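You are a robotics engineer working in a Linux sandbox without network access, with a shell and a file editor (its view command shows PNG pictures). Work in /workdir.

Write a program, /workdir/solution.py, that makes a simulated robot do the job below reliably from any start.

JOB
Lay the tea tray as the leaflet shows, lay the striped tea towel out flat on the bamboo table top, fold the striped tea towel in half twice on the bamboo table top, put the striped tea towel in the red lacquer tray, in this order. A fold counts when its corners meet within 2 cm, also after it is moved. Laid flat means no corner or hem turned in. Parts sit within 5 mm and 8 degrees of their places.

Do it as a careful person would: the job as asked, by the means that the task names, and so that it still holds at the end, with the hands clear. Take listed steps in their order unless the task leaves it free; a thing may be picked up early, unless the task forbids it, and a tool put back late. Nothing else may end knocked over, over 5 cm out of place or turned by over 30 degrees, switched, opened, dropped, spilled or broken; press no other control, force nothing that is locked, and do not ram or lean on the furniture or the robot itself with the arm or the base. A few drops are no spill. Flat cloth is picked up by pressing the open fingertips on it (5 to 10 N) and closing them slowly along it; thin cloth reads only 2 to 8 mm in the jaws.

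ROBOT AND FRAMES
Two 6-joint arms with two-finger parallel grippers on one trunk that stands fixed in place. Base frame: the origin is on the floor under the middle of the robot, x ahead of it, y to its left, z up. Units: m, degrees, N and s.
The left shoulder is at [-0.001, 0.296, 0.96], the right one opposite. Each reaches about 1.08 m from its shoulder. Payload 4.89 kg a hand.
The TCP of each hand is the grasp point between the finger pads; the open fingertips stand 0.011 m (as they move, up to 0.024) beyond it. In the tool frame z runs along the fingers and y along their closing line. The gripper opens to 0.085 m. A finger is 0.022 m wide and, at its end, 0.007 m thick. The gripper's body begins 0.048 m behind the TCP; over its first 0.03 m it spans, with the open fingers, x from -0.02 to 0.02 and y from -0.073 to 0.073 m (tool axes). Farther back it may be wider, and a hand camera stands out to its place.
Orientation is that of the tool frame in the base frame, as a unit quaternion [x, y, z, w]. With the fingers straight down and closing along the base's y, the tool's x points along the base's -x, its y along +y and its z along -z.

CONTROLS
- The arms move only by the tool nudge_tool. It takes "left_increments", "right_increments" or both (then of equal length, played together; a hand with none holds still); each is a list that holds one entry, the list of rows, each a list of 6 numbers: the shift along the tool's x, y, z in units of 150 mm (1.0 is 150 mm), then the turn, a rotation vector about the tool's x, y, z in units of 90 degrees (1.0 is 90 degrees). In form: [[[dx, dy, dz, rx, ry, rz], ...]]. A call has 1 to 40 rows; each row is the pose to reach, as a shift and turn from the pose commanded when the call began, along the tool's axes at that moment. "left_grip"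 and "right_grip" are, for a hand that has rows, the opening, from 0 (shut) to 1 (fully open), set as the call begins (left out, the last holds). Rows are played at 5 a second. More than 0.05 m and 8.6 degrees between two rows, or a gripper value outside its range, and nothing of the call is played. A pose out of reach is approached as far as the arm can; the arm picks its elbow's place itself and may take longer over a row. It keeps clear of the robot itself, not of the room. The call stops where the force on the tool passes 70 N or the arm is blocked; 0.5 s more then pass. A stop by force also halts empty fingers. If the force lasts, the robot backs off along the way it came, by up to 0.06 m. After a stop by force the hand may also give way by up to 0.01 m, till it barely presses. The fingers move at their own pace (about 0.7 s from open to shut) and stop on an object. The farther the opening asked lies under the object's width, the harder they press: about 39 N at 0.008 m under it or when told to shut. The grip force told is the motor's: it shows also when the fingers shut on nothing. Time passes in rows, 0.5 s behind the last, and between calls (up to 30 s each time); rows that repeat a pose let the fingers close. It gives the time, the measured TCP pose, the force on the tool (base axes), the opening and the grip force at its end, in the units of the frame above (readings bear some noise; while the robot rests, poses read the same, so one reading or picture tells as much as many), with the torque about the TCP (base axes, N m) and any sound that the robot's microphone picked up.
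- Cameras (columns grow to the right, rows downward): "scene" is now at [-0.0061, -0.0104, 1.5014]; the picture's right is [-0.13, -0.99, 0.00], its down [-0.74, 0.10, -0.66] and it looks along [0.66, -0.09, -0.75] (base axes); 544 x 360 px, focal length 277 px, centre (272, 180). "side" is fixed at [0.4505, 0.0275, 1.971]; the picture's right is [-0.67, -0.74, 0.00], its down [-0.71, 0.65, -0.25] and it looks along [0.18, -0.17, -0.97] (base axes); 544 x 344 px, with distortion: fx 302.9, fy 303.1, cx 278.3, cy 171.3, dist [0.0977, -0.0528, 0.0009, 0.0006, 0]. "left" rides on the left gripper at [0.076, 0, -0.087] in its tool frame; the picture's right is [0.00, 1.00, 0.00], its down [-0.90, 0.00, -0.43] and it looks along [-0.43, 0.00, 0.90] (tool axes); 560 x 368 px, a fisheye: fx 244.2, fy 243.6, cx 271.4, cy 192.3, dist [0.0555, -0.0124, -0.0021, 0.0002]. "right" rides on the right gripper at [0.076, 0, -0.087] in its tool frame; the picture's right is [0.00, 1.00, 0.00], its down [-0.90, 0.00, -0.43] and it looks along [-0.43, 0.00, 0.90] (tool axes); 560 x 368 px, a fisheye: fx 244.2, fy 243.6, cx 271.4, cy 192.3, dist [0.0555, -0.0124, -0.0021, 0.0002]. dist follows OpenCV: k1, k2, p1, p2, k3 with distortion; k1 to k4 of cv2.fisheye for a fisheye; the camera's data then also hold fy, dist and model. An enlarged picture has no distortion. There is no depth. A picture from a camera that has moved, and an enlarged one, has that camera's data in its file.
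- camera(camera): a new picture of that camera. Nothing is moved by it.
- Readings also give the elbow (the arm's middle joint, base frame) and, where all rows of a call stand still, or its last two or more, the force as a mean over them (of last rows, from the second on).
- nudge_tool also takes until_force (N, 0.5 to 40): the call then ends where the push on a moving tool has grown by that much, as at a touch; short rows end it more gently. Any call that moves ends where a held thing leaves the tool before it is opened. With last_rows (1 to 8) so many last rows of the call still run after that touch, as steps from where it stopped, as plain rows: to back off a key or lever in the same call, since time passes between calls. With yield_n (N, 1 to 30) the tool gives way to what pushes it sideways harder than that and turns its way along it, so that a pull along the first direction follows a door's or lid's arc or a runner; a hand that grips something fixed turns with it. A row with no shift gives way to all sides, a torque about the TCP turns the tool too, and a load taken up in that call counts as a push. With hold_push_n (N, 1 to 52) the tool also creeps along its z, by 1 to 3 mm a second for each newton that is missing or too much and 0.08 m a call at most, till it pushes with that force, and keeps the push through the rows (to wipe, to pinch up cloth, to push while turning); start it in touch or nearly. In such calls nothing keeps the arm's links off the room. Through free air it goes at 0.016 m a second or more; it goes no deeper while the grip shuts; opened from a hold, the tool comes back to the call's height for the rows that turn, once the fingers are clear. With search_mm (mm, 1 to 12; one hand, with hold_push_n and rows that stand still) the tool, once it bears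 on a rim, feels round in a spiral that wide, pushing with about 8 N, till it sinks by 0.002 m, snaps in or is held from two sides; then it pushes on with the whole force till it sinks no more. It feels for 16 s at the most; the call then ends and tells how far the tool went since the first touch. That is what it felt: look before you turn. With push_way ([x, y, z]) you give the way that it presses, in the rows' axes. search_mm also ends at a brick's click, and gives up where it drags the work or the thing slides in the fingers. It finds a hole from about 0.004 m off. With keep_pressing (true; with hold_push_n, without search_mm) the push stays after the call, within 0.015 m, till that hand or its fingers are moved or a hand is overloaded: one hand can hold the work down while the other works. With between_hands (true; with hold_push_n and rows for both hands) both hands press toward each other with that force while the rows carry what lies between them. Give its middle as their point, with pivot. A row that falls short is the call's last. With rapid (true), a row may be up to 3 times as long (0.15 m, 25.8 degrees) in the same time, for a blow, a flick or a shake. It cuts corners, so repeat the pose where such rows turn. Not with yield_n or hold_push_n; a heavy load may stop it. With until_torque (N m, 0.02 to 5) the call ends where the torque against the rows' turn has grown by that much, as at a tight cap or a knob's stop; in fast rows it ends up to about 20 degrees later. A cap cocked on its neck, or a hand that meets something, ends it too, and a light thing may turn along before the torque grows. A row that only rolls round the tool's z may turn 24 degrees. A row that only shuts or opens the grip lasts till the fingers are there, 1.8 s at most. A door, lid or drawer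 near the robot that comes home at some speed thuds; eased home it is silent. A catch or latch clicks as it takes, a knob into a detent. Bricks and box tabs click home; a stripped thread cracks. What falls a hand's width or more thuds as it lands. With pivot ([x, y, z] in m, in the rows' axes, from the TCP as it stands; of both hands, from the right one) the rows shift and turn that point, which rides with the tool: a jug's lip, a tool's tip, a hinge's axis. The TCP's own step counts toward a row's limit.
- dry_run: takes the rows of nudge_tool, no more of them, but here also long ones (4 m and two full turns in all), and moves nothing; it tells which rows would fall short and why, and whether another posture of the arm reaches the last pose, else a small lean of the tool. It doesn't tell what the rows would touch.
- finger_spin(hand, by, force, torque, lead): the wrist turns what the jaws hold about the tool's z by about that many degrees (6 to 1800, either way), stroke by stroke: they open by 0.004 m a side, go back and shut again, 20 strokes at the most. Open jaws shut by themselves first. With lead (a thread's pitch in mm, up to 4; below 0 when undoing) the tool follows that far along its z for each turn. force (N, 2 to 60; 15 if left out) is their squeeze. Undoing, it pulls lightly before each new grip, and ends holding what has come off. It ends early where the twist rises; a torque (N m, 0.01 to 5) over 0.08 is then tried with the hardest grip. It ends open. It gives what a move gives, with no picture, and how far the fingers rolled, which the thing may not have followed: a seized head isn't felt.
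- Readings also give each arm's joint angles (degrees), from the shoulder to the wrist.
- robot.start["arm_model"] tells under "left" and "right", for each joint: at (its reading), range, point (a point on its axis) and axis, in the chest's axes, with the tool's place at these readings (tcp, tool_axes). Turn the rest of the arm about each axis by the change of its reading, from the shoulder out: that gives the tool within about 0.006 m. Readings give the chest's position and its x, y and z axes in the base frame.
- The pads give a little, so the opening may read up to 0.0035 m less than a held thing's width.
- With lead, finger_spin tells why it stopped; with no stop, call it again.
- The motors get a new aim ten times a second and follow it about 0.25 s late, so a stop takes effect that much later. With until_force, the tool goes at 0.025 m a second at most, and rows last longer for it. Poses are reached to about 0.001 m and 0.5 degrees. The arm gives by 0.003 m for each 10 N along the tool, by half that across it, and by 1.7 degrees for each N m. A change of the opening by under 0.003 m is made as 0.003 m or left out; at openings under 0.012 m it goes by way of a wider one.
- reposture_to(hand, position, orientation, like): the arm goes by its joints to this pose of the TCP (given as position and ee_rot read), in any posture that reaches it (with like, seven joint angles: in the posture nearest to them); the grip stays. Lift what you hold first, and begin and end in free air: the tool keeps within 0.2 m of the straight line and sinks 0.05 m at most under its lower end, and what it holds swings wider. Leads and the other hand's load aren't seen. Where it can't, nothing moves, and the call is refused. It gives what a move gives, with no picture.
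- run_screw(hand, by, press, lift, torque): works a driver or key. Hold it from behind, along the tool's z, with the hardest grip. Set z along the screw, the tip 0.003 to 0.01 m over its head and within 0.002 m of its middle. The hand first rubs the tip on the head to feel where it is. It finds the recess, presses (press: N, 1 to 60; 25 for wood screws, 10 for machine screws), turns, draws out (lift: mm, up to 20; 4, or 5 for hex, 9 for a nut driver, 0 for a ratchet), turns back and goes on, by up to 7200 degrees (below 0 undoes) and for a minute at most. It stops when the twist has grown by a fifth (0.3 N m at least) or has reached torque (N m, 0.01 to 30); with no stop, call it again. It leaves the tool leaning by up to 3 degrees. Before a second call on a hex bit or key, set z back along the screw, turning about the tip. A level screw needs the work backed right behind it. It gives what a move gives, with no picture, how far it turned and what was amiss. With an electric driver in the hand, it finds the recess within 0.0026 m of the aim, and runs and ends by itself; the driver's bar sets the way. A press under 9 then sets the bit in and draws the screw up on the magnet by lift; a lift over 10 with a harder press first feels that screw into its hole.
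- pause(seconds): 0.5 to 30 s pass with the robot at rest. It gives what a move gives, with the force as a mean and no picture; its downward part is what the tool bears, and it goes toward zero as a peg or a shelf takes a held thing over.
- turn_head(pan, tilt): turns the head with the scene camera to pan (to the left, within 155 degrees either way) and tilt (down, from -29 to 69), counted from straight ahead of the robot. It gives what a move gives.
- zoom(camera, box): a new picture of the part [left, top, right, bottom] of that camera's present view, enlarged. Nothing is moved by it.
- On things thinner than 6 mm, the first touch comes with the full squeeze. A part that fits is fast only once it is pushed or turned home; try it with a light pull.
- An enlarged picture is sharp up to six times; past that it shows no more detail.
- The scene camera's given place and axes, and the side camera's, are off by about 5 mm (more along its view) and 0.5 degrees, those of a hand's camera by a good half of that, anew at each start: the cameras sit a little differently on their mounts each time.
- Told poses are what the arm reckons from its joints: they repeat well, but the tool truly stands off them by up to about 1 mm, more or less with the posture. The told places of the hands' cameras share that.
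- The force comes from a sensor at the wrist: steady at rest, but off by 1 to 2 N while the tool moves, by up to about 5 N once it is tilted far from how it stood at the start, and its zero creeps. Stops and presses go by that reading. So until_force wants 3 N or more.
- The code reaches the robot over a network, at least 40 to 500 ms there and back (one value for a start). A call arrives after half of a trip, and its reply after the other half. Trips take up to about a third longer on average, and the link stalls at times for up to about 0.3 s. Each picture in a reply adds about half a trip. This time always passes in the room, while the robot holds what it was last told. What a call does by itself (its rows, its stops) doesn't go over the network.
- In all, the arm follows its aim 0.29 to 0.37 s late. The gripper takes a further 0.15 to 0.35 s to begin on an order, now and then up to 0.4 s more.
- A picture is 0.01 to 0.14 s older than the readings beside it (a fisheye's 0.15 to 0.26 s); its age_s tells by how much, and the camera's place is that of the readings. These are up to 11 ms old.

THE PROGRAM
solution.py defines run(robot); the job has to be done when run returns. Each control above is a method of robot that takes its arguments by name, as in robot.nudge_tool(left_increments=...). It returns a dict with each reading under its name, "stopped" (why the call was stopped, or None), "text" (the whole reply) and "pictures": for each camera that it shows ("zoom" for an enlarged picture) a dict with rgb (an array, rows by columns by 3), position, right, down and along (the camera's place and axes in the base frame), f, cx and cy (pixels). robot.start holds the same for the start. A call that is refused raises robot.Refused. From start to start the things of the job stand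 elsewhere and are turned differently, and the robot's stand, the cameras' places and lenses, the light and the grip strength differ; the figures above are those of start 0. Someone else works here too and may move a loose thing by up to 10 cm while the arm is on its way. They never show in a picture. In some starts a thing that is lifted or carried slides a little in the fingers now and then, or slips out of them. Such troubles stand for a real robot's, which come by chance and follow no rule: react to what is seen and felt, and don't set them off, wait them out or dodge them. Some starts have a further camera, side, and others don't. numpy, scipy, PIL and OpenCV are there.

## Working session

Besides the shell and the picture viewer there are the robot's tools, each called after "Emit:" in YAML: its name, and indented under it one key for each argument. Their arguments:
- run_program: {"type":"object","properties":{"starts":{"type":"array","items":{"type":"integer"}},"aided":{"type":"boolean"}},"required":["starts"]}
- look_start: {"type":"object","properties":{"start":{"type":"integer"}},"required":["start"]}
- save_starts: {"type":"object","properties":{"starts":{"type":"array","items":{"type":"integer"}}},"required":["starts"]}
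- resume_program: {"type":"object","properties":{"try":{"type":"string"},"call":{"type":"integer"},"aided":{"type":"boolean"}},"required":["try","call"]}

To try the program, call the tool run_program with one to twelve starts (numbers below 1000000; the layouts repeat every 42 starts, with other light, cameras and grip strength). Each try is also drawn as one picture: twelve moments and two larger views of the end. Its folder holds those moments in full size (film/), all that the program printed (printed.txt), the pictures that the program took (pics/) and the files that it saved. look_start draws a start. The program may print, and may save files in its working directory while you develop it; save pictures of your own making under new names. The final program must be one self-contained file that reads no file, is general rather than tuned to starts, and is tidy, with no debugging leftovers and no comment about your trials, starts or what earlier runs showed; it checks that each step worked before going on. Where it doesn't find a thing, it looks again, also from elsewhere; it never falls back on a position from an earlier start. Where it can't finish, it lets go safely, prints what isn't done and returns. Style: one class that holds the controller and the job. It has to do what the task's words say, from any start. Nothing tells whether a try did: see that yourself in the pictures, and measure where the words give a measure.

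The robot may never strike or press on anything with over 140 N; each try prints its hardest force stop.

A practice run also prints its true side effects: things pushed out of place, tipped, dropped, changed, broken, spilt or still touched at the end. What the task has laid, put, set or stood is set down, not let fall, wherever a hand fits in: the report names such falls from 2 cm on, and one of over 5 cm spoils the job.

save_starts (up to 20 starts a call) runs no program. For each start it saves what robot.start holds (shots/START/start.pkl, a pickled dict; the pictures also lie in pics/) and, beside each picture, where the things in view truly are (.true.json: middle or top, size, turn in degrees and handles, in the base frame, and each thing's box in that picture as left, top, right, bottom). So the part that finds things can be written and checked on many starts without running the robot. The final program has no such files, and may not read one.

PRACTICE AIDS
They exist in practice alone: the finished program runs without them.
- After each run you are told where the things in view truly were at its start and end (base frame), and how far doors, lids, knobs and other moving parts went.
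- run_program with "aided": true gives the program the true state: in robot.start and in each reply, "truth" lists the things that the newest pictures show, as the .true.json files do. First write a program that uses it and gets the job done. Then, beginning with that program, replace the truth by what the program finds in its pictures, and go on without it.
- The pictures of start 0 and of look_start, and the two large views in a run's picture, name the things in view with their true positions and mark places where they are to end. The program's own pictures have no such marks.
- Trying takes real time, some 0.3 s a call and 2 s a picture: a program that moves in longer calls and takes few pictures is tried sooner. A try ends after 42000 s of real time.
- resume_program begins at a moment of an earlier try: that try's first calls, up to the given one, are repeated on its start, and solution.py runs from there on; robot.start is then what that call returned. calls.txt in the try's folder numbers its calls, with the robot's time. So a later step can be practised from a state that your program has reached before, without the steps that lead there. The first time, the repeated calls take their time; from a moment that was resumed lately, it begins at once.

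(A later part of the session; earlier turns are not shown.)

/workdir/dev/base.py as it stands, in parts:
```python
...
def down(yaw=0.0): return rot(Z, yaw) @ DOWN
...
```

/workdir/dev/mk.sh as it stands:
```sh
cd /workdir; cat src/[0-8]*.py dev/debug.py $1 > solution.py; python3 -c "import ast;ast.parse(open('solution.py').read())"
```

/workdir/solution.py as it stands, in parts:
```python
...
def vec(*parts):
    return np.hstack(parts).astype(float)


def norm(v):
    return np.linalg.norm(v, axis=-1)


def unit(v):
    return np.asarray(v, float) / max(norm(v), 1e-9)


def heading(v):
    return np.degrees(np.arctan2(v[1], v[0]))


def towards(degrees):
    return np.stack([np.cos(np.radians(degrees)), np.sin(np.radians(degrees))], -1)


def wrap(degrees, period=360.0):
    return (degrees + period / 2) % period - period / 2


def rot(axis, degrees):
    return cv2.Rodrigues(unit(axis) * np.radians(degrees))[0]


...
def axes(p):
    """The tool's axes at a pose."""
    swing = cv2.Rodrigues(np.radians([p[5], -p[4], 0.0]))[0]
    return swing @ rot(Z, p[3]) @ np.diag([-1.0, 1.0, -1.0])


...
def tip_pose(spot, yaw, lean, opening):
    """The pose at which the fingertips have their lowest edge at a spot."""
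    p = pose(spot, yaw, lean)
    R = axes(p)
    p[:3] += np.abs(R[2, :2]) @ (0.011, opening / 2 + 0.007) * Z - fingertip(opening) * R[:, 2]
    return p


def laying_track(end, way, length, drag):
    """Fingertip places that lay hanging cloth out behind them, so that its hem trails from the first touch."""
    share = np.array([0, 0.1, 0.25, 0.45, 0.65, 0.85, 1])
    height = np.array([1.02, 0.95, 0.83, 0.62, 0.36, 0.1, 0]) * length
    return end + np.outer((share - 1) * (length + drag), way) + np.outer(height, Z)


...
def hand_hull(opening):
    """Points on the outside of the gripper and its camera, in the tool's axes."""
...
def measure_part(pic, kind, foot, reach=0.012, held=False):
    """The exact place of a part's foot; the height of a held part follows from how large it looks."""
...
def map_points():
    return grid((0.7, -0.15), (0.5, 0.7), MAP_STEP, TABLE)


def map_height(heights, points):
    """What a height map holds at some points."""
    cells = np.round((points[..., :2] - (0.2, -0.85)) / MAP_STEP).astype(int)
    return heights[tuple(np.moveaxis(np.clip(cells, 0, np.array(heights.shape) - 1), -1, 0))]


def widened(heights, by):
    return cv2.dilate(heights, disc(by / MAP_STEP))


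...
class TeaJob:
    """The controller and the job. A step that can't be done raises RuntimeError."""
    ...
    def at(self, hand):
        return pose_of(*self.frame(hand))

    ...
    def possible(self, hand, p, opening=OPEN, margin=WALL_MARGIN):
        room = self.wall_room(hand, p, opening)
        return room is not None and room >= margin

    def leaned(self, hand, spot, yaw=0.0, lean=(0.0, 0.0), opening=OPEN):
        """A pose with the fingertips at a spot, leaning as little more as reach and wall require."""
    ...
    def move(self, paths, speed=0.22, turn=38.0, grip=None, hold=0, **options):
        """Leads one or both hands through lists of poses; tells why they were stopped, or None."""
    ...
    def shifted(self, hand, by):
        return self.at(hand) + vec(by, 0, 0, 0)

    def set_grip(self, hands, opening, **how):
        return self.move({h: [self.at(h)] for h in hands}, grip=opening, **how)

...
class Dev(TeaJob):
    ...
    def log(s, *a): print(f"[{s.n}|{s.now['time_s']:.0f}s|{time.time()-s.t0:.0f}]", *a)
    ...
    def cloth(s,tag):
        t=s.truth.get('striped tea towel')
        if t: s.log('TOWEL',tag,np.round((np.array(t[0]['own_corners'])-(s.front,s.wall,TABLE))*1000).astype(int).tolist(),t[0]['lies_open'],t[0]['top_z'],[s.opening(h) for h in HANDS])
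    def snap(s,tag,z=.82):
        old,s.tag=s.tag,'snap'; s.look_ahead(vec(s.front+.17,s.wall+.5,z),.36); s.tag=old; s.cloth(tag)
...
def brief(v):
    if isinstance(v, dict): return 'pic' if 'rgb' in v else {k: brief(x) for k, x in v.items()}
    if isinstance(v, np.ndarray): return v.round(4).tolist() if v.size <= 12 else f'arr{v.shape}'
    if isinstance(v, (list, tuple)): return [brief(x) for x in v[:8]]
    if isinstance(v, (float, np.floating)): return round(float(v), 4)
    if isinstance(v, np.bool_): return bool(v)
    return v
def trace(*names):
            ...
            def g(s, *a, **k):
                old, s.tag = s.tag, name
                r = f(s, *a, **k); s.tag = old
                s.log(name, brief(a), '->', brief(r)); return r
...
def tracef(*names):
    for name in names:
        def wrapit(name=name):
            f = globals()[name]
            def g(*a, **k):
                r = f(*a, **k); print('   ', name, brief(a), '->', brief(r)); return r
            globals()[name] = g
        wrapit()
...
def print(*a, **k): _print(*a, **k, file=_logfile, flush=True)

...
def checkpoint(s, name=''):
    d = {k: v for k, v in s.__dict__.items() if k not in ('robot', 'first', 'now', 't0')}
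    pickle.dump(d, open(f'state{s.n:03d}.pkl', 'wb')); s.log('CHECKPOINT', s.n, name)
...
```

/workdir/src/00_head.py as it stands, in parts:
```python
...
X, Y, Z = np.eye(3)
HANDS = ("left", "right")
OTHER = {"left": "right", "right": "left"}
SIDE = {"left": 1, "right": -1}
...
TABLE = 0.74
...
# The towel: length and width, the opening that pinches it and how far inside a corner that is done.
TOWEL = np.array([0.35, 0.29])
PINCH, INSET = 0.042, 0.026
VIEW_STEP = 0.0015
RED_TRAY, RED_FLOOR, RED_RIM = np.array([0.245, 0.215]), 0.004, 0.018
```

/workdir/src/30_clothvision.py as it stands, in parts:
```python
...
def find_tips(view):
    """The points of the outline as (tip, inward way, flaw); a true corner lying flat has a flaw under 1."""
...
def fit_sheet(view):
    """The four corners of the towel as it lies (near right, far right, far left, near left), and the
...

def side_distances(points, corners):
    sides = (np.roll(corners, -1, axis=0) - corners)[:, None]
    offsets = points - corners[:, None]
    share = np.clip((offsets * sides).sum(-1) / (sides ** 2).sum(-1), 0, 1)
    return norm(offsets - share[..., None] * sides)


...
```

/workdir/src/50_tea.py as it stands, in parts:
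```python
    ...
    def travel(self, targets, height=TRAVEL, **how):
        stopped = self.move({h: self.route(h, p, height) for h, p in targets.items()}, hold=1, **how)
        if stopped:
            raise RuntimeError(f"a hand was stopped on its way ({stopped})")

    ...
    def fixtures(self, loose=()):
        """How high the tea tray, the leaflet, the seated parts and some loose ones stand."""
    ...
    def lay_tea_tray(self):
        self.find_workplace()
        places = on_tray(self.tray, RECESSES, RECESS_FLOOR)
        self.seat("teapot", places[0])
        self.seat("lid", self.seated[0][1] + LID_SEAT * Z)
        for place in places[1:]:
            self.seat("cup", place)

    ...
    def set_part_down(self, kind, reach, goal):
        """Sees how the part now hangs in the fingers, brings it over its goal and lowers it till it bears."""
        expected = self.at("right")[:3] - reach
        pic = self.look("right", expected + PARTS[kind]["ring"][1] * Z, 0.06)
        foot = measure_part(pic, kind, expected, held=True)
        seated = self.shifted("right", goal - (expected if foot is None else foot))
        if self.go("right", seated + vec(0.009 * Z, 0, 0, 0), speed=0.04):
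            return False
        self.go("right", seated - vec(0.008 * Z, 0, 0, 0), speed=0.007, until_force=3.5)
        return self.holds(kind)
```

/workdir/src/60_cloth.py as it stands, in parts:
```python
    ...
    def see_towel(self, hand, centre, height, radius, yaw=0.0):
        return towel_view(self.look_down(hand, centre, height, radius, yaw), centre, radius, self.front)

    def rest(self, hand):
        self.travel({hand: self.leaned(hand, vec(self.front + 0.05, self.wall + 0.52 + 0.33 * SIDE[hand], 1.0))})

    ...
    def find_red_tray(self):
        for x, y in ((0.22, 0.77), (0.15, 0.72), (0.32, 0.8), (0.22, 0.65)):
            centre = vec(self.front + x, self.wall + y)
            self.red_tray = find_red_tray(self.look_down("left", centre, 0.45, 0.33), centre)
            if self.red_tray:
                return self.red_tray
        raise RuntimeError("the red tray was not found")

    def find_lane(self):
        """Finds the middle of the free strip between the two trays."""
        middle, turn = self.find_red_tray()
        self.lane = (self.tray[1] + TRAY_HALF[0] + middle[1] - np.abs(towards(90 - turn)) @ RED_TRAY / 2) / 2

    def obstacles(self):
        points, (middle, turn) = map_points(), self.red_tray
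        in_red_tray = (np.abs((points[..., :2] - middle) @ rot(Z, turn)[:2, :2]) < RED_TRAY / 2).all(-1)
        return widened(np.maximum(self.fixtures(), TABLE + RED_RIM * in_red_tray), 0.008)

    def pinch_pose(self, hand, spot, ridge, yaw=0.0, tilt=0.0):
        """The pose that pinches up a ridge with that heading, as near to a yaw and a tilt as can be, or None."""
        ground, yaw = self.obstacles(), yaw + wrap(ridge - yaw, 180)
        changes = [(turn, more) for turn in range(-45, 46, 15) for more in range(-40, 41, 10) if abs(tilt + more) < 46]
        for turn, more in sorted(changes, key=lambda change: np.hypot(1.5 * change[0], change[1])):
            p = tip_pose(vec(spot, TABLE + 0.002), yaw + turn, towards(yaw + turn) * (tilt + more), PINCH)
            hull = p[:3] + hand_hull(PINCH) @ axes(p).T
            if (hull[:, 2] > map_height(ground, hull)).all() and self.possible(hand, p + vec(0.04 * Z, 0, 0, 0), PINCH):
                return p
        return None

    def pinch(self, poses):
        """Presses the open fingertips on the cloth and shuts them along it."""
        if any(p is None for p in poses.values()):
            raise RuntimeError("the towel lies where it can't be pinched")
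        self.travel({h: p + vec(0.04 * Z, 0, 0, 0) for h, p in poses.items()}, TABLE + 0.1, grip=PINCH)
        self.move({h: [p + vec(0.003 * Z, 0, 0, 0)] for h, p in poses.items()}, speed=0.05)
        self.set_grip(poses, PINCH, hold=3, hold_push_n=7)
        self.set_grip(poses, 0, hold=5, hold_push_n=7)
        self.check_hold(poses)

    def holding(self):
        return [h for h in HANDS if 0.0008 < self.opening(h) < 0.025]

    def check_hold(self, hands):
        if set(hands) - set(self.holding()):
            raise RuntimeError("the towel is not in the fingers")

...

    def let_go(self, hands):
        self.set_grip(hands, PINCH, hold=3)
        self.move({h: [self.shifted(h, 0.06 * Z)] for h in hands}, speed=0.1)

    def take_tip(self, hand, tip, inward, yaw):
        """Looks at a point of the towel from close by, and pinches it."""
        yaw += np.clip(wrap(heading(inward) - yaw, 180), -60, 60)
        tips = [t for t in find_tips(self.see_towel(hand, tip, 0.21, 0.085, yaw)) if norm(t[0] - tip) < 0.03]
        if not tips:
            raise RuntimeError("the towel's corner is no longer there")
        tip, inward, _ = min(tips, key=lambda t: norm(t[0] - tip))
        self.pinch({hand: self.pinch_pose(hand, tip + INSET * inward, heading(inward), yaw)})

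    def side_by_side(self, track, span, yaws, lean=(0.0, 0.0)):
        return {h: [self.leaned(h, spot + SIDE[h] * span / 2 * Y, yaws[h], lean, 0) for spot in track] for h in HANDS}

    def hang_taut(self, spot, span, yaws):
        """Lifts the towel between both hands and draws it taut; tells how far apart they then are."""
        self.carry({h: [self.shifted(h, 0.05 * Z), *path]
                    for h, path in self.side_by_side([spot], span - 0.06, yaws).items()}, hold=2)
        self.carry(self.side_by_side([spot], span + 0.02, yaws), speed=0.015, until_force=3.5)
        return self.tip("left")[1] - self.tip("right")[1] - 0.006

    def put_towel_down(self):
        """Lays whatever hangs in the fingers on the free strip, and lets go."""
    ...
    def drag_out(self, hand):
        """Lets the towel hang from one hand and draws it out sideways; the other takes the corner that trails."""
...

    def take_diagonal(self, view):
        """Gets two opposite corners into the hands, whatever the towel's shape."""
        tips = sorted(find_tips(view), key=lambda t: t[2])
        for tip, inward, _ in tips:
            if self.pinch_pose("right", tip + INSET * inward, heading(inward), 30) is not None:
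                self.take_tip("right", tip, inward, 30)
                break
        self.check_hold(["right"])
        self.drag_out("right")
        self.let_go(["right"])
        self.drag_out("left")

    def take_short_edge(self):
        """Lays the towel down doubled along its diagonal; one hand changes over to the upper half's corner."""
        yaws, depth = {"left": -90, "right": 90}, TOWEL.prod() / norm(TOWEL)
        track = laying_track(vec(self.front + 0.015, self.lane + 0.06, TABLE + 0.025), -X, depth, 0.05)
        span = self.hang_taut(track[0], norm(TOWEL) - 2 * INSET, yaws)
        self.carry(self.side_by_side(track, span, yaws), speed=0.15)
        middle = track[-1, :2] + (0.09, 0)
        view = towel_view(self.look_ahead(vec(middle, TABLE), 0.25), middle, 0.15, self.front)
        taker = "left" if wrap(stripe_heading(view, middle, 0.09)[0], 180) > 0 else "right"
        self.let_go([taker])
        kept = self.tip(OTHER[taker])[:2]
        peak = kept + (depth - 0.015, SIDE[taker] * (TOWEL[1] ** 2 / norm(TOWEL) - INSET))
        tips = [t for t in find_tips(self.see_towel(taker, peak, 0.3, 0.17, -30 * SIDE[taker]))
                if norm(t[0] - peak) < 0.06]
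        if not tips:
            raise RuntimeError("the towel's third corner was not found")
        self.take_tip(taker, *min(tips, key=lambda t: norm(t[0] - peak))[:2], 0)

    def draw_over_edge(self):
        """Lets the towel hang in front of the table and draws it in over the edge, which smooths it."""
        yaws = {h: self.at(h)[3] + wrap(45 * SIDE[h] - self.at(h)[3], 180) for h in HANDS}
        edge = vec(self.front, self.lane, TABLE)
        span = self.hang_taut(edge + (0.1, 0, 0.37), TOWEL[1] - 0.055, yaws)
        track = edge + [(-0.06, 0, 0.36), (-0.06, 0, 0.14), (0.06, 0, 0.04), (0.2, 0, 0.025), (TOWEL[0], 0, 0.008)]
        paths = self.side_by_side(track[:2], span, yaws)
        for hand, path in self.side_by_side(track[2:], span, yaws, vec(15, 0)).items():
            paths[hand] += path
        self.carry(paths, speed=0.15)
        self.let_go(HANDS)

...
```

View /workdir/view/m.jpg

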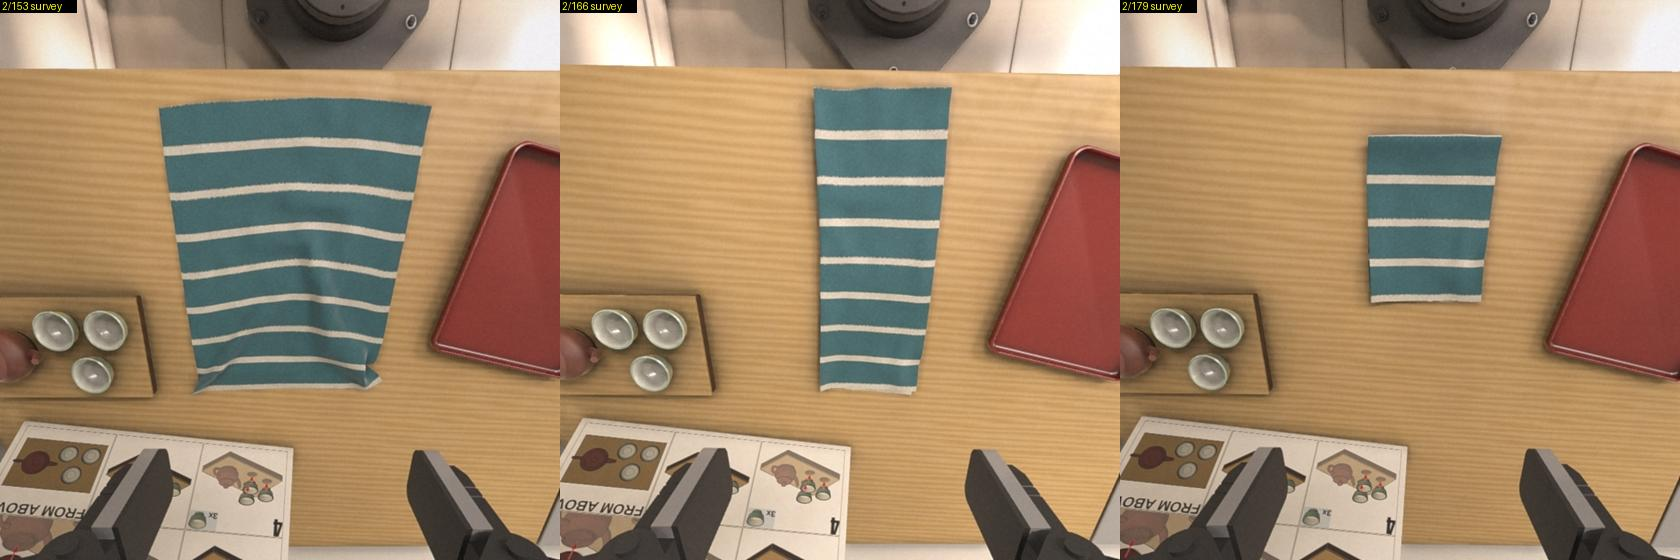

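```bash
cd /workdir && python3 - <<'P'
h=open('src/00_head.py').read()
h=h.replace('TOWEL = np.array([0.35, 0.29])','TOWEL = np.array([0.355, 0.298])').replace('PINCH, INSET = 0.042, 0.026','PINCH, INSET = 0.042, 0.028')
open('src/00_head.py','w').write(h)
c=open('src/60_cloth.py').read()
def sub(name,nxt,new):
    global c
    a=c.index('    def '+name+'('); b=c.index(nxt,a+10) if nxt else len(c)
    c=c[:a]+new+c[b:]
sub('obstacles','    def holding','''    def obstacles(self):
        points, (middle, turn) = map_points(), self.red_tray
        inside = (RED_TRAY / 2 - np.abs((points[..., :2] - middle) @ rot(Z, turn)[:2, :2])).min(-1)
        return widened(np.maximum(self.fixtures(), TABLE + RED_RIM * (np.abs(inside - 0.003) < 0.003)), 0.007)

    def pinch_pose(self, hand, spot, ridge, yaw=0.0, tilt=0.0, opening=PINCH, askew=0):
        """The pose that pinches up a ridge with that heading, as near to a yaw and a tilt as can be, or None."""
        ground, yaw = self.obstacles(), yaw + wrap(ridge - yaw, 180)
        changes = [(turn, more) for turn in range(-askew, askew + 1, 15) for more in range(-40, 41, 10)
                   if abs(tilt + more) < 46]
        for turn, more in sorted(changes, key=lambda change: np.hypot(1.5 * change[0], change[1])):
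            lean = towards(yaw + turn) * (tilt + more)
            place = spot + towards(ridge) * 0.012 * abs(turn) / 45 + 0.008 * unit(lean)
            p = tip_pose(vec(place, TABLE + 0.002), yaw + turn, lean, opening)
            hull = p[:3] + hand_hull(opening) @ axes(p).T
            if (hull[:, 2] > map_height(ground, hull)).all() and self.possible(hand, p + vec(0.03 * Z, 0, 0, 0), opening):
                return p
        return None

    def pinch(self, poses, opening=PINCH):
        """Presses the open fingertips on the cloth and shuts them along it."""
        if any(p is None for p in poses.values()):
            raise RuntimeError("the towel lies where it can't be pinched")
        self.travel({h: p + vec(0.03 * Z, 0, 0, 0) for h, p in poses.items()}, TABLE + 0.1, grip=opening)
        self.move({h: [p + vec(0.003 * Z, 0, 0, 0)] for h, p in poses.items()}, speed=0.05)
        self.set_grip(poses, opening, hold=3, hold_push_n=7)
        self.set_grip(poses, 0, hold=5, hold_push_n=7)
        self.check_hold(poses)

''')
sub('let_go','    def take_tip','''    def let_go(self, hands):
        self.set_grip(hands, PINCH, hold=3)
        self.move({h: [self.shifted(h, 0.06 * Z)] for h in hands}, speed=0.1)

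    def smooth_out(self, shifts, opening=PINCH):
        """Undoes a pinch: the fingertips press lightly, open, and stroke the gathered cloth outward."""
        self.set_grip(shifts, None, hold=3, hold_push_n=3)
        self.set_grip(shifts, opening + 0.004, hold=2, hold_push_n=3)
        self.move({h: [self.shifted(h, by)] for h, by in shifts.items()}, speed=0.05, hold_push_n=3)
        self.move({h: [self.shifted(h, 0.06 * Z)] for h in shifts}, speed=0.1)

''')
c=c.replace("heading(inward), yaw)})","heading(inward), yaw, askew=45)})").replace("heading(inward), 30) is not None","heading(inward), 30, askew=15) is not None")
sub('take_diagonal','    def take_short_edge','''    def take_any_tip(self, hand, view, attempt):
        tips = [t for t in sorted(find_tips(view), key=lambda t: t[2])[:5]
                if self.pinch_pose(hand, t[0] + INSET * t[1], heading(t[1]), -30 * SIDE[hand], askew=15) is not None]
        if not tips:
            raise RuntimeError("the towel has no corner that can be pinched")
        self.take_tip(hand, *tips[attempt % len(tips)][:2], -30 * SIDE[hand])

    def take_diagonal(self, view, attempt):
        """Gets two opposite corners into the hands, whatever the towel's shape."""
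        self.take_any_tip("right", view, attempt)
        self.drag_out("right")
        self.let_go(["right"])
        self.drag_out("left")

''')
sub('draw_over_edge',None,'''    def draw_over_edge(self, turned_over=False):
        """Lets the towel hang in front of the table and draws it in over the edge, which smooths it."""
        yaws = {h: self.at(h)[3] + wrap(44 * SIDE[h] - self.at(h)[3], 180) for h in HANDS}
        if turned_over:
            yaws = {h: 45 * SIDE[h] for h in HANDS}
        edge = vec(self.front, self.lane, TABLE)
        span = self.hang_taut(edge + (0.1, 0, 0.37), TOWEL[1] - 0.06, yaws)
        track = edge + [(-0.06, 0, 0.36), (-0.06, 0, 0.14), (0.06, 0, 0.04), (0.2, 0, 0.025),
                        (TOWEL[0] - 0.015, 0, 0.02 if turned_over or not V["press"] else 0.005)]
        paths = self.side_by_side(track[:2], span, yaws)
        for hand in HANDS:
            paths[hand] += [self.leaned(hand, spot + SIDE[hand] * span / 2 * Y, yaws[hand],
                                        15 * towards(45 * SIDE[hand]) * (abs(yaws[hand]) > 90), 0) for spot in track[2:]]
        self.carry(paths, speed=0.15)
        if turned_over or not V["press"]:
            self.let_go(HANDS)
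        else:
            self.smooth_out({h: vec(0.024 * towards(45 * SIDE[h]), 0) for h in HANDS})

    def edge_grips(self, view, way):
        """Poses that pinch the two open corners of a short edge that faces that way, or None."""
        tips = [t for t in find_tips(view) if t[2] < 1.5]
        for left, right in [(a, b) for a in tips for b in tips]:
            edge = left[0] - right[0]
            ends = {"left": left, "right": right}
            if (-0.045 < norm(edge) - TOWEL[1] < 0.015 and abs(heading(edge) - 90) < 25
                    and all(inward @ unit(way[:2] + SIDE[h] * Y[:2]) < -0.85 for h, (_, inward, _) in ends.items())):
                poses = {h: self.pinch_pose(h, tip + INSET * inward, heading(inward), askew=45)
                         for h, (tip, inward, _) in ends.items()}
                if all(p is not None for p in poses.values()):
                    return poses
        return None

    def fetch_towel(self, attempt):
        """Looks for the towel beside the free strip, and brings it there."""
        for hand, y in (("left", 0.72), ("right", 0.2)):
            self.rest(OTHER[hand])
            view = self.see_towel(hand, vec(self.front + 0.2 + 0.1 * (attempt % 2), self.wall + y), 0.45, 0.3)
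            if find_tips(view):
                self.take_any_tip(hand, view, attempt)
                return self.put_towel_down()
        raise RuntimeError("the towel was not found")

    def spread_towel(self):
        """Works on the towel till it lies flat; gives its corners."""
        tried = []
        for attempt in range(9):
            view = self.survey()
            corners = lies_as(view, TOWEL, 0.012)
            if corners is not None:
                return corners
            far, near = (self.edge_grips(view, way) for way in (X, -X))
            try:
                if far and tried[-1:] != ["far"]:
                    tried.append("far")
                    self.pinch(far)
                    self.draw_over_edge()
                elif near and tried[-2:] != ["near", "near"]:
                    tried.append("near")
                    self.pinch(near)
                    self.draw_over_edge(turned_over=True)
                elif any(abs(tip[1] - self.lane) < 0.18 for tip, _, _ in find_tips(view)):
                    tried.append("diagonal")
                    self.take_diagonal(view, attempt)
                    self.take_short_edge()
                    self.draw_over_edge()
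                else:
                    self.fetch_towel(attempt)
            except RuntimeError as trouble:
                print(f"Spreading the towel anew: {trouble}.")
                self.put_towel_down()
        raise RuntimeError("the towel would not lie flat")

    # ---------------------------------------------------------------- folding the towel

    def lay_down(self, hands, end, way, length, drag):
        """Lifts the pinched towel till it hangs, and lays it out behind the fingertips, which stop at end."""
        middle = np.mean([self.tip(h) for h in hands], axis=0)
        turn = wrap(heading(way) + 90 - self.at("left")[3], 180)
        track = laying_track(end, way, length, drag)
        track = [vec(middle[:2], track[0, 2]), (vec(middle[:2], track[0, 2]) + track[0]) / 2 + 0.03 * Z, track[0] + 0.02 * Z, *track]
        R, paths = rot(Z, turn), {}
        for hand in hands:
            held, offset = self.at(hand), (self.tip(hand) - middle) * (1, 1, 0)
            offset = R @ (offset - 0.0005 * unit(offset))
            paths[hand] = [self.leaned(hand, spot + offset, held[3] + turn, R[:2, :2] @ held[4:], 0) for spot in track]
        self.carry({h: path[:3] for h, path in paths.items()}, speed=0.12, hold=4)
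        self.carry({h: path[3:] for h, path in paths.items()}, speed=0.12)

    def fold(self, ends, grips, way, length, spine):
        """Pinches the towel at both ends of its middle line, lets the halves hang together and lays them down."""
        ridge, opening = unit(ends["left"] - ends["right"]), V["fold"]
        self.pinch({h: self.pinch_pose(h, ends[h] - 0.02 * SIDE[h] * ridge, heading(ridge), *grips[h], opening)
                    for h in HANDS}, opening)
        self.lay_down(HANDS, vec(spine, TABLE + 0.008) - opening / 2 * way, way, length - opening / 2, 0.04)
        self.let_go(HANDS)

    def folded(self, size):
        corners = lies_as(self.survey(), size, 0.012)
        if corners is None:
            raise RuntimeError("the fold came out uneven")
        return corners

    def fold_lengthwise(self, corners):
        ends = {"left": corners[[0, 3]].mean(0), "right": corners[[1, 2]].mean(0)}
        self.fold(ends, {"left": (0, 20), "right": (0, 0)}, -Y, TOWEL[1] / 2, vec(self.front + 0.195, self.lane - 0.03))
        return self.folded(TOWEL / (1, 2))

    def fold_across(self, corners):
        ends = {"left": corners[[2, 3]].mean(0), "right": corners[[0, 1]].mean(0)}
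        self.fold(ends, ABREAST, -X, TOWEL[0] / 2, vec(self.front + 0.04, self.lane + 0.04))
        return self.folded(TOWEL / 2)

    def put_in_tray(self, corners):
        hands, opening = V["hands"], V["carry"]
        middle, turn = self.find_red_tray()
        ridge, way, inset = unit(corners[3] - corners[0]), -vec(towards(turn), 0), opening / 2 + 0.014
        spot = corners[[0, 3]].mean(0) + inset * towards(heading(ridge) - 90)
        if len(hands) == 1:
            self.rest("right")
            self.pinch({"left": self.pinch_pose("left", spot, heading(ridge), -90, 0, opening)}, opening)
        else:
            self.pinch({h: self.pinch_pose(h, spot + SIDE[h] * (TOWEL[1] / 4 - 0.02) * ridge, heading(ridge),
                                           *ABREAST[h], opening) for h in HANDS}, opening)
        length = TOWEL[0] / 2 - inset - opening / 2
        self.lay_down(hands, vec(middle, TABLE + RED_FLOOR + 0.008) + (length - TOWEL[0] / 4) * way, way, length + 0.01, 0.03)
        self.smooth_out({h: way * (opening / 2 + 0.003) for h in hands}, opening)
        self.rest("right")
        if lies_as(self.see_towel("left", middle, 0.35, 0.17), TOWEL / 2, 0.012) is None:
            raise RuntimeError("the towel came to lie untidily in the tray")
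''')
open('src/60_cloth.py','w').write(c)
open('src/00_head.py','a').write('# Yaw and tilt of two hands that work close beside each other.\nABREAST = {"left": (-90, 20), "right": (90, 10)}\n')
v=open('src/30_clothvision.py').read()
v=v.replace('''def side_distances(''','''def lies_as(view, size, tolerance):
    """The towel's corners if it covers a neat rectangle of that size (along x, along y), else None."""
    corners, uneven = fit_sheet(view) or (np.zeros((4, 2)), np.inf)
    sides = norm(np.roll(corners, -1, axis=0) - corners)
    return corners if uneven < 0.009 and np.abs(sides - np.tile(size, 2)).max() < tolerance else None


def side_distances(''')
open('src/30_clothvision.py','w').write(v)
t=open('src/50_tea.py').read()
t=t.replace('''        foot = measure_part(pic, kind, expected, held=True)
''','''        foot = None if kind == "lid" else measure_part(pic, kind, expected, held=True)
''')
open('src/50_tea.py','w').write(t)
P
cat > dev/e8.py <<'E'
V={}
trace('take_part','set_part_down','sits','locate','take_tip','hang_taut','take_diagonal','take_short_edge','draw_over_edge','put_towel_down','fetch_towel'); tracef('measure_part')
_carry=TeaJob.carry; _pinch=TeaJob.pinch; _lies=lies_as; _survey=TeaJob.survey
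def carry(s,*a,**k):
    _carry(s,*a,**k); s.log('F',[s.now[h+'_force'] for h in HANDS]); s.snap('carry')
def pinch(s,p,*a):
    try: _pinch(s,p,*a)
    finally: s.log('pinch',brief(p),[s.opening(h) for h in p])
def survey(s):
    old,s.tag=s.tag,'survey'; v=_survey(s); s.tag=old; return v
Dev.carry=carry; Dev.pinch=pinch; Dev.survey=survey
def lies_as(view,size,tol):
    r=fit_sheet(view); ok=_lies(view,size,tol); S.cloth('check%d'%round(np.log2(TOWEL.prod()/size.prod())))
    S.log('SHEET',ok is not None,r and (np.round(1000*norm(r[0]-np.roll(r[0],-1,0))).tolist(),brief(r[1])),'area %.3f'%(view['towel'].sum()*VIEW_STEP**2/size.prod())); checkpoint(S); return ok
def run(robot):
    global S
    s=S=Dev(robot); g=np.random.default_rng(int(robot.start['pictures']['scene']['rgb'].sum()))
    V.update(press=g.random()<.7,fold=g.choice([.042,.06]),hands=[['left'],HANDS][g.integers(2)],carry=g.choice([.06,.08])); s.log('VARIANT',V)
    try:
        s.lay_tea_tray(); checkpoint(s); s.find_lane()
        s.put_in_tray(s.fold_across(s.fold_lengthwise(s.spread_towel()))); s.log('DONE')
    except Exception: print(traceback.format_exc())
E
sh dev/mk.sh dev/e8.py; python3 -c "
import ast,builtins
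src=open('solution.py').read(); t=ast.parse(src)
defs={n.id for n in ast.walk(t) if isinstance(n,ast.Name) and isinstance(n.ctx,ast.Store)}|{n.name for n in ast.walk(t) if isinstance(n,(ast.FunctionDef,ast.ClassDef,ast.ExceptHandler))}|{n.arg for n in ast.walk(t) if isinstance(n,ast.arg)}|{(a.asname or a.name) for n in ast.walk(t) if isinstance(n,(ast.Import,ast.ImportFrom)) for a in n.names}
print({n.id for n in ast.walk(t) if isinstance(n,ast.Name)}-defs-set(dir(builtins)))"
```

```text
{'BLOB'}
```

Emit:
run_program:
  starts: [0,1,5,8,13,17,21,24]
  aided: true

```text
start 0: the program ran to its end; ended at 1009 s after 392 calls; force stops 0; side effects: none; picture: runs/012_start0/film.png
truly, at the start (base frame, m): clay teapot middle [0.616, -0.486, 0.767], turned -85.0 degrees; teapot lid middle [0.533, -0.4, 0.754], turned -167.0 degrees; small tea cup middle [0.576, -0.161, 0.756], turned -163.0 degrees; small tea cup middle [0.538, -0.291, 0.756], turned 76.0 degrees; small tea cup middle [0.773, -0.27, 0.756], turned 49.0 degrees; striped tea towel middle [0.71, -0.042, 0.76], its own corners [[0.745, 0.074, 0.741], [0.672, -0.015, 0.742], [0.694, -0.168, 0.741], [0.753, 0.017, 0.758]], 23% lying open; bamboo table top top [0.834, -0.12, 0.74], turned -90.0 degrees; towel tray top [0.635, 0.181, 0.744], turned -89.0 degrees; red lacquer tray middle [0.635, 0.181, 0.749], turned -89.0 degrees
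truly, at the end (base frame, m): clay teapot middle [0.784, -0.495, 0.785], turned -89.0 degrees; teapot lid middle [0.785, -0.495, 0.82], turned -166.0 degrees; small tea cup middle [0.751, -0.357, 0.774], turned -163.0 degrees; small tea cup middle [0.75, -0.419, 0.774], turned 75.0 degrees; small tea cup middle [0.81, -0.387, 0.774], turned 50.0 degrees; striped tea towel middle [0.592, -0.092, 0.761], its own corners [[0.553, -0.087, 0.793], [0.647, -0.177, 0.742], [0.664, -0.117, 0.741], [0.576, -0.056, 0.774]], 19% lying open; bamboo table top top [0.834, -0.12, 0.74], turned -90.0 degrees; towel tray top [0.635, 0.181, 0.744], turned -89.0 degrees; red lacquer tray middle [0.635, 0.181, 0.749], turned -89.0 degrees; tea tray middle [0.784, -0.435, 0.751], turned -90.0 degrees

start 1: the program ran to its end; ended at 745 s after 344 calls; force stops 0; side effects: none; picture: runs/012_start1/film.png
truly, at the start (base frame, m): clay teapot middle [0.612, -0.509, 0.767], turned -91.0 degrees; teapot lid middle [0.52, -0.518, 0.754], turned 174.0 degrees; small tea cup middle [0.673, -0.272, 0.756], turned -68.0 degrees; small tea cup middle [0.524, -0.298, 0.756], turned -47.0 degrees; small tea cup middle [0.536, -0.39, 0.756], turned 178.0 degrees; striped tea towel middle [0.709, -0.121, 0.761], its own corners [[0.694, -0.012, 0.741], [0.674, -0.132, 0.741], [0.745, -0.236, 0.741], [0.816, -0.028, 0.752]], 24% lying open; bamboo table top top [0.784, -0.12, 0.74], turned -90.0 degrees; towel tray top [0.742, 0.211, 0.744], turned -95.0 degrees; tea tray middle [0.734, -0.435, 0.751], turned -90.0 degrees; red lacquer tray middle [0.742, 0.211, 0.749], turned -95.0 degrees
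truly, at the end (base frame, m): clay teapot middle [0.733, -0.494, 0.785], turned -89.0 degrees; teapot lid middle [0.734, -0.495, 0.82], turned 175.0 degrees; small tea cup middle [0.76, -0.387, 0.774], turned -68.0 degrees; small tea cup middle [0.701, -0.42, 0.774], turned -46.0 degrees; small tea cup middle [0.701, -0.356, 0.774], turned 177.0 degrees; striped tea towel middle [0.51, -0.111, 0.761], its own corners [[0.525, -0.084, 0.754], [0.546, -0.093, 0.741], [0.498, -0.1, 0.742], [0.462, -0.056, 0.753]], 18% lying open; bamboo table top top [0.784, -0.12, 0.74], turned -90.0 degrees; towel tray top [0.742, 0.211, 0.744], turned -95.0 degrees; tea tray middle [0.734, -0.435, 0.751], turned -90.0 degrees; red lacquer tray middle [0.742, 0.211, 0.749], turned -95.0 degrees

start 5: the program ran to its end; ended at 935 s after 425 calls; force stops 0; side effects: none; picture: runs/012_start5/film.png
truly, at the start (base frame, m): clay teapot middle [0.679, -0.547, 0.767], turned 61.0 degrees; teapot lid middle [0.572, -0.613, 0.754], turned 145.0 degrees; small tea cup middle [0.552, -0.524, 0.756], turned 69.0 degrees; small tea cup middle [0.609, -0.358, 0.756], turned 66.0 degrees; small tea cup middle [0.712, -0.301, 0.756], turned 77.0 degrees; striped tea towel middle [0.787, -0.189, 0.76], its own corners [[0.755, -0.068, 0.741], [0.753, -0.191, 0.741], [0.815, -0.295, 0.741], [0.907, -0.181, 0.741]], 24% lying open; bamboo table top top [0.884, -0.22, 0.74], turned -90.0 degrees; towel tray top [0.781, 0.077, 0.744], turned -109.0 degrees; red lacquer tray middle [0.781, 0.077, 0.749], turned -109.0 degrees
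truly, at the end (base frame, m): clay teapot middle [0.835, -0.596, 0.785], turned -91.0 degrees; teapot lid middle [0.834, -0.597, 0.82], turned 145.0 degrees; small tea cup middle [0.801, -0.52, 0.774], turned 68.0 degrees; small tea cup middle [0.8, -0.457, 0.774], turned 65.0 degrees; small tea cup middle [0.861, -0.488, 0.774], turned 78.0 degrees; striped tea towel middle [0.693, -0.168, 0.758], its own corners [[0.809, -0.168, 0.741], [0.682, -0.219, 0.742], [0.605, -0.239, 0.741], [0.644, -0.209, 0.741]], 20% lying open; bamboo table top top [0.884, -0.22, 0.74], turned -90.0 degrees; towel tray top [0.781, 0.077, 0.744], turned -109.0 degrees; red lacquer tray middle [0.781, 0.077, 0.749], turned -109.0 degrees; tea tray middle [0.834, -0.535, 0.751], turned -90.0 degrees; leaflet middle [1.043, -0.332, 0.873], turned -84.0 degrees

start 8: the program ran to its end; ended at 871 s after 413 calls; force stops 0; side effects: none; picture: runs/012_start8/film.png
truly, at the start (base frame, m): clay teapot middle [0.593, -0.569, 0.767], turned -103.0 degrees; teapot lid middle [0.478, -0.639, 0.754], turned 170.0 degrees; small tea cup middle [0.502, -0.568, 0.756], turned -91.0 degrees; small tea cup middle [0.572, -0.383, 0.756], turned -13.0 degrees; small tea cup middle [0.5, -0.295, 0.756], turned -27.0 degrees; striped tea towel middle [0.749, -0.217, 0.761], its own corners [[0.777, -0.1, 0.741], [0.714, -0.203, 0.741], [0.746, -0.324, 0.741], [0.808, -0.193, 0.769]], 22% lying open; bamboo table top top [0.784, -0.22, 0.74], turned -90.0 degrees; towel tray top [0.585, 0.105, 0.744], turned -95.0 degrees; red lacquer tray middle [0.585, 0.105, 0.749], turned -95.0 degrees
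truly, at the end (base frame, m): clay teapot middle [0.734, -0.596, 0.785], turned -90.0 degrees; teapot lid middle [0.736, -0.597, 0.82], turned 169.0 degrees; small tea cup middle [0.699, -0.52, 0.774], turned -92.0 degrees; small tea cup middle [0.76, -0.487, 0.774], turned -13.0 degrees; small tea cup middle [0.701, -0.455, 0.774], turned -27.0 degrees; striped tea towel middle [0.624, -0.235, 0.744], its own corners [[0.79, -0.083, 0.752], [0.461, -0.107, 0.754], [0.465, -0.391, 0.741], [0.798, -0.349, 0.756]], 88% lying open; bamboo table top top [0.784, -0.22, 0.74], turned -90.0 degrees; towel tray top [0.585, 0.105, 0.744], turned -95.0 degrees; red lacquer tray middle [0.585, 0.105, 0.749], turned -95.0 degrees; tea tray middle [0.734, -0.535, 0.751], turned -90.0 degrees

start 13: the program ran to its end; ended at 784 s after 372 calls; force stops 0; side effects: none; picture: runs/012_start13/film.png
truly, at the start (base frame, m): clay teapot middle [0.546, -0.538, 0.767], turned -94.0 degrees; teapot lid middle [0.448, -0.578, 0.754], turned 37.0 degrees; small tea cup middle [0.445, -0.483, 0.756], turned 44.0 degrees; small tea cup middle [0.558, -0.32, 0.756], turned -103.0 degrees; small tea cup middle [0.47, -0.365, 0.756], turned -71.0 degrees; striped tea towel middle [0.715, -0.18, 0.762], its own corners [[0.69, -0.063, 0.741], [0.679, -0.193, 0.741], [0.737, -0.295, 0.741], [0.78, -0.136, 0.782]], 22% lying open; bamboo table top top [0.734, -0.17, 0.74], turned -90.0 degrees; towel tray top [0.619, 0.125, 0.744], turned -114.0 degrees; red lacquer tray middle [0.619, 0.125, 0.749], turned -114.0 degrees; tea tray middle [0.684, -0.485, 0.751], turned -90.0 degrees
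truly, at the end (base frame, m): clay teapot middle [0.685, -0.546, 0.785], turned -90.0 degrees; teapot lid middle [0.684, -0.547, 0.82], turned 37.0 degrees; small tea cup middle [0.651, -0.469, 0.774], turned 44.0 degrees; small tea cup middle [0.71, -0.438, 0.774], turned -103.0 degrees; small tea cup middle [0.65, -0.404, 0.774], turned -71.0 degrees; striped tea towel middle [0.613, -0.196, 0.743], its own corners [[0.73, -0.131, 0.748], [0.444, -0.095, 0.766], [0.444, -0.345, 0.747], [0.736, -0.296, 0.771]], 81% lying open; bamboo table top top [0.734, -0.17, 0.74], turned -90.0 degrees; towel tray top [0.619, 0.125, 0.744], turned -114.0 degrees; leaflet middle [0.895, -0.408, 0.873], turned -94.0 degrees; tea tray middle [0.684, -0.485, 0.751], turned -90.0 degrees; red lacquer tray middle [0.619, 0.125, 0.749], turned -114.0 degrees

start 17: the program ran to its end; ended at 267 s after 121 calls; force stops 0; side effects: none; picture: runs/012_start17/film.png
truly, at the start (base frame, m): clay teapot middle [0.679, -0.556, 0.767], turned -101.0 degrees; teapot lid middle [0.583, -0.567, 0.754], turned 85.0 degrees; small tea cup middle [0.581, -0.428, 0.756], turned 78.0 degrees; small tea cup middle [0.705, -0.418, 0.756], turned 106.0 degrees; small tea cup middle [0.616, -0.323, 0.756], turned -90.0 degrees; striped tea towel middle [0.746, -0.121, 0.76], its own corners [[0.762, -0.004, 0.741], [0.703, -0.107, 0.742], [0.754, -0.238, 0.741], [0.842, -0.033, 0.76]], 23% lying open; bamboo table top top [0.884, -0.17, 0.74], turned -90.0 degrees; towel tray top [0.793, 0.146, 0.744], turned -102.0 degrees; red lacquer tray middle [0.793, 0.146, 0.749], turned -102.0 degrees; tea tray middle [0.834, -0.485, 0.751], turned -90.0 degrees
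truly, at the end (base frame, m): clay teapot middle [0.833, -0.546, 0.767], turned -95.0 degrees; teapot lid middle [0.583, -0.567, 0.754], turned 85.0 degrees; small tea cup middle [0.581, -0.428, 0.756], turned 78.0 degrees; small tea cup middle [0.705, -0.418, 0.756], turned 106.0 degrees; small tea cup middle [0.616, -0.323, 0.756], turned -90.0 degrees; striped tea towel middle [0.746, -0.121, 0.76], its own corners [[0.762, -0.004, 0.741], [0.703, -0.107, 0.742], [0.754, -0.238, 0.741], [0.842, -0.033, 0.76]], 23% lying open; bamboo table top top [0.884, -0.17, 0.74], turned -90.0 degrees; towel tray top [0.793, 0.146, 0.744], turned -102.0 degrees; tea tray middle [0.917, -0.464, 0.751], turned -74.0 degrees; leaflet middle [1.107, -0.33, 0.873], turned -89.0 degrees; red lacquer tray middle [0.793, 0.146, 0.749], turned -102.0 degrees

start 21: the program ran to its end; ended at 1046 s after 464 calls; force stops 0; side effects: none; picture: runs/012_start21/film.png
truly, at the start (base frame, m): clay teapot middle [0.506, -0.584, 0.767], turned -85.0 degrees; teapot lid middle [0.388, -0.628, 0.754], turned -165.0 degrees; small tea cup middle [0.395, -0.541, 0.756], turned -163.0 degrees; small tea cup middle [0.419, -0.425, 0.756], turned 107.0 degrees; small tea cup middle [0.521, -0.302, 0.756], turned -112.0 degrees; striped tea towel middle [0.554, -0.164, 0.76], its own corners [[0.585, -0.063, 0.741], [0.518, -0.161, 0.741], [0.548, -0.278, 0.741], [0.66, -0.086, 0.741]], 23% lying open; bamboo table top top [0.684, -0.22, 0.74], turned -90.0 degrees; towel tray top [0.555, 0.069, 0.744], turned -98.0 degrees; red lacquer tray middle [0.555, 0.069, 0.749], turned -98.0 degrees; tea tray middle [0.634, -0.535, 0.751], turned -90.0 degrees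; leaflet middle [0.843, -0.333, 0.873], turned -84.0 degrees
truly, at the end (base frame, m): clay teapot middle [0.634, -0.595, 0.788], turned -90.0 degrees; teapot lid middle [0.634, -0.591, 0.822], turned -165.0 degrees; small tea cup middle [0.661, -0.487, 0.774], turned -164.0 degrees; small tea cup middle [0.602, -0.519, 0.774], turned 108.0 degrees; small tea cup middle [0.6, -0.456, 0.774], turned -83.0 degrees; striped tea towel middle [0.545, -0.242, 0.743], its own corners [[0.715, -0.099, 0.763], [0.376, -0.119, 0.741], [0.377, -0.397, 0.741], [0.706, -0.372, 0.753]], 90% lying open; bamboo table top top [0.684, -0.22, 0.74], turned -90.0 degrees; towel tray top [0.555, 0.069, 0.744], turned -98.0 degrees; leaflet middle [0.843, -0.333, 0.873], turned -84.0 degrees; tea tray middle [0.634, -0.535, 0.751], turned -90.0 degrees; red lacquer tray middle [0.555, 0.069, 0.749], turned -98.0 degrees

start 24: the program ran to its end; ended at 964 s after 411 calls; force stops 0; side effects: none; picture: runs/012_start24/film.png
truly, at the start (base frame, m): clay teapot middle [0.55, -0.48, 0.767], turned -93.0 degrees; teapot lid middle [0.537, -0.193, 0.754], turned 132.0 degrees; small tea cup middle [0.469, -0.513, 0.756], turned -104.0 degrees; small tea cup middle [0.427, -0.385, 0.756], turned 93.0 degrees; small tea cup middle [0.537, -0.365, 0.756], turned 121.0 degrees; striped tea towel middle [0.709, -0.127, 0.763], its own corners [[0.733, -0.017, 0.741], [0.678, -0.126, 0.741], [0.695, -0.247, 0.741], [0.827, -0.088, 0.77]], 24% lying open; bamboo table top top [0.734, -0.12, 0.74], turned -90.0 degrees; towel tray top [0.529, 0.182, 0.744], turned -87.0 degrees; red lacquer tray middle [0.529, 0.182, 0.749], turned -87.0 degrees; tea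 tray middle [0.684, -0.435, 0.751], turned -90.0 degrees
truly, at the end (base frame, m): clay teapot middle [0.684, -0.496, 0.785], turned -90.0 degrees; teapot lid middle [0.685, -0.497, 0.82], turned 131.0 degrees; small tea cup middle [0.651, -0.418, 0.774], turned -60.0 degrees; small tea cup middle [0.653, -0.358, 0.774], turned 93.0 degrees; small tea cup middle [0.711, -0.388, 0.774], turned 121.0 degrees; striped tea towel middle [0.517, -0.107, 0.756], its own corners [[0.6, -0.131, 0.741], [0.558, -0.172, 0.761], [0.445, -0.079, 0.75], [0.567, -0.093, 0.79]], 21% lying open; bamboo table top top [0.734, -0.12, 0.74], turned -90.0 degrees; towel tray top [0.529, 0.182, 0.744], turned -87.0 degrees; red lacquer tray middle [0.529, 0.182, 0.749], turned -87.0 degrees; tea tray middle [0.684, -0.435, 0.751], turned -90.0 degrees
```

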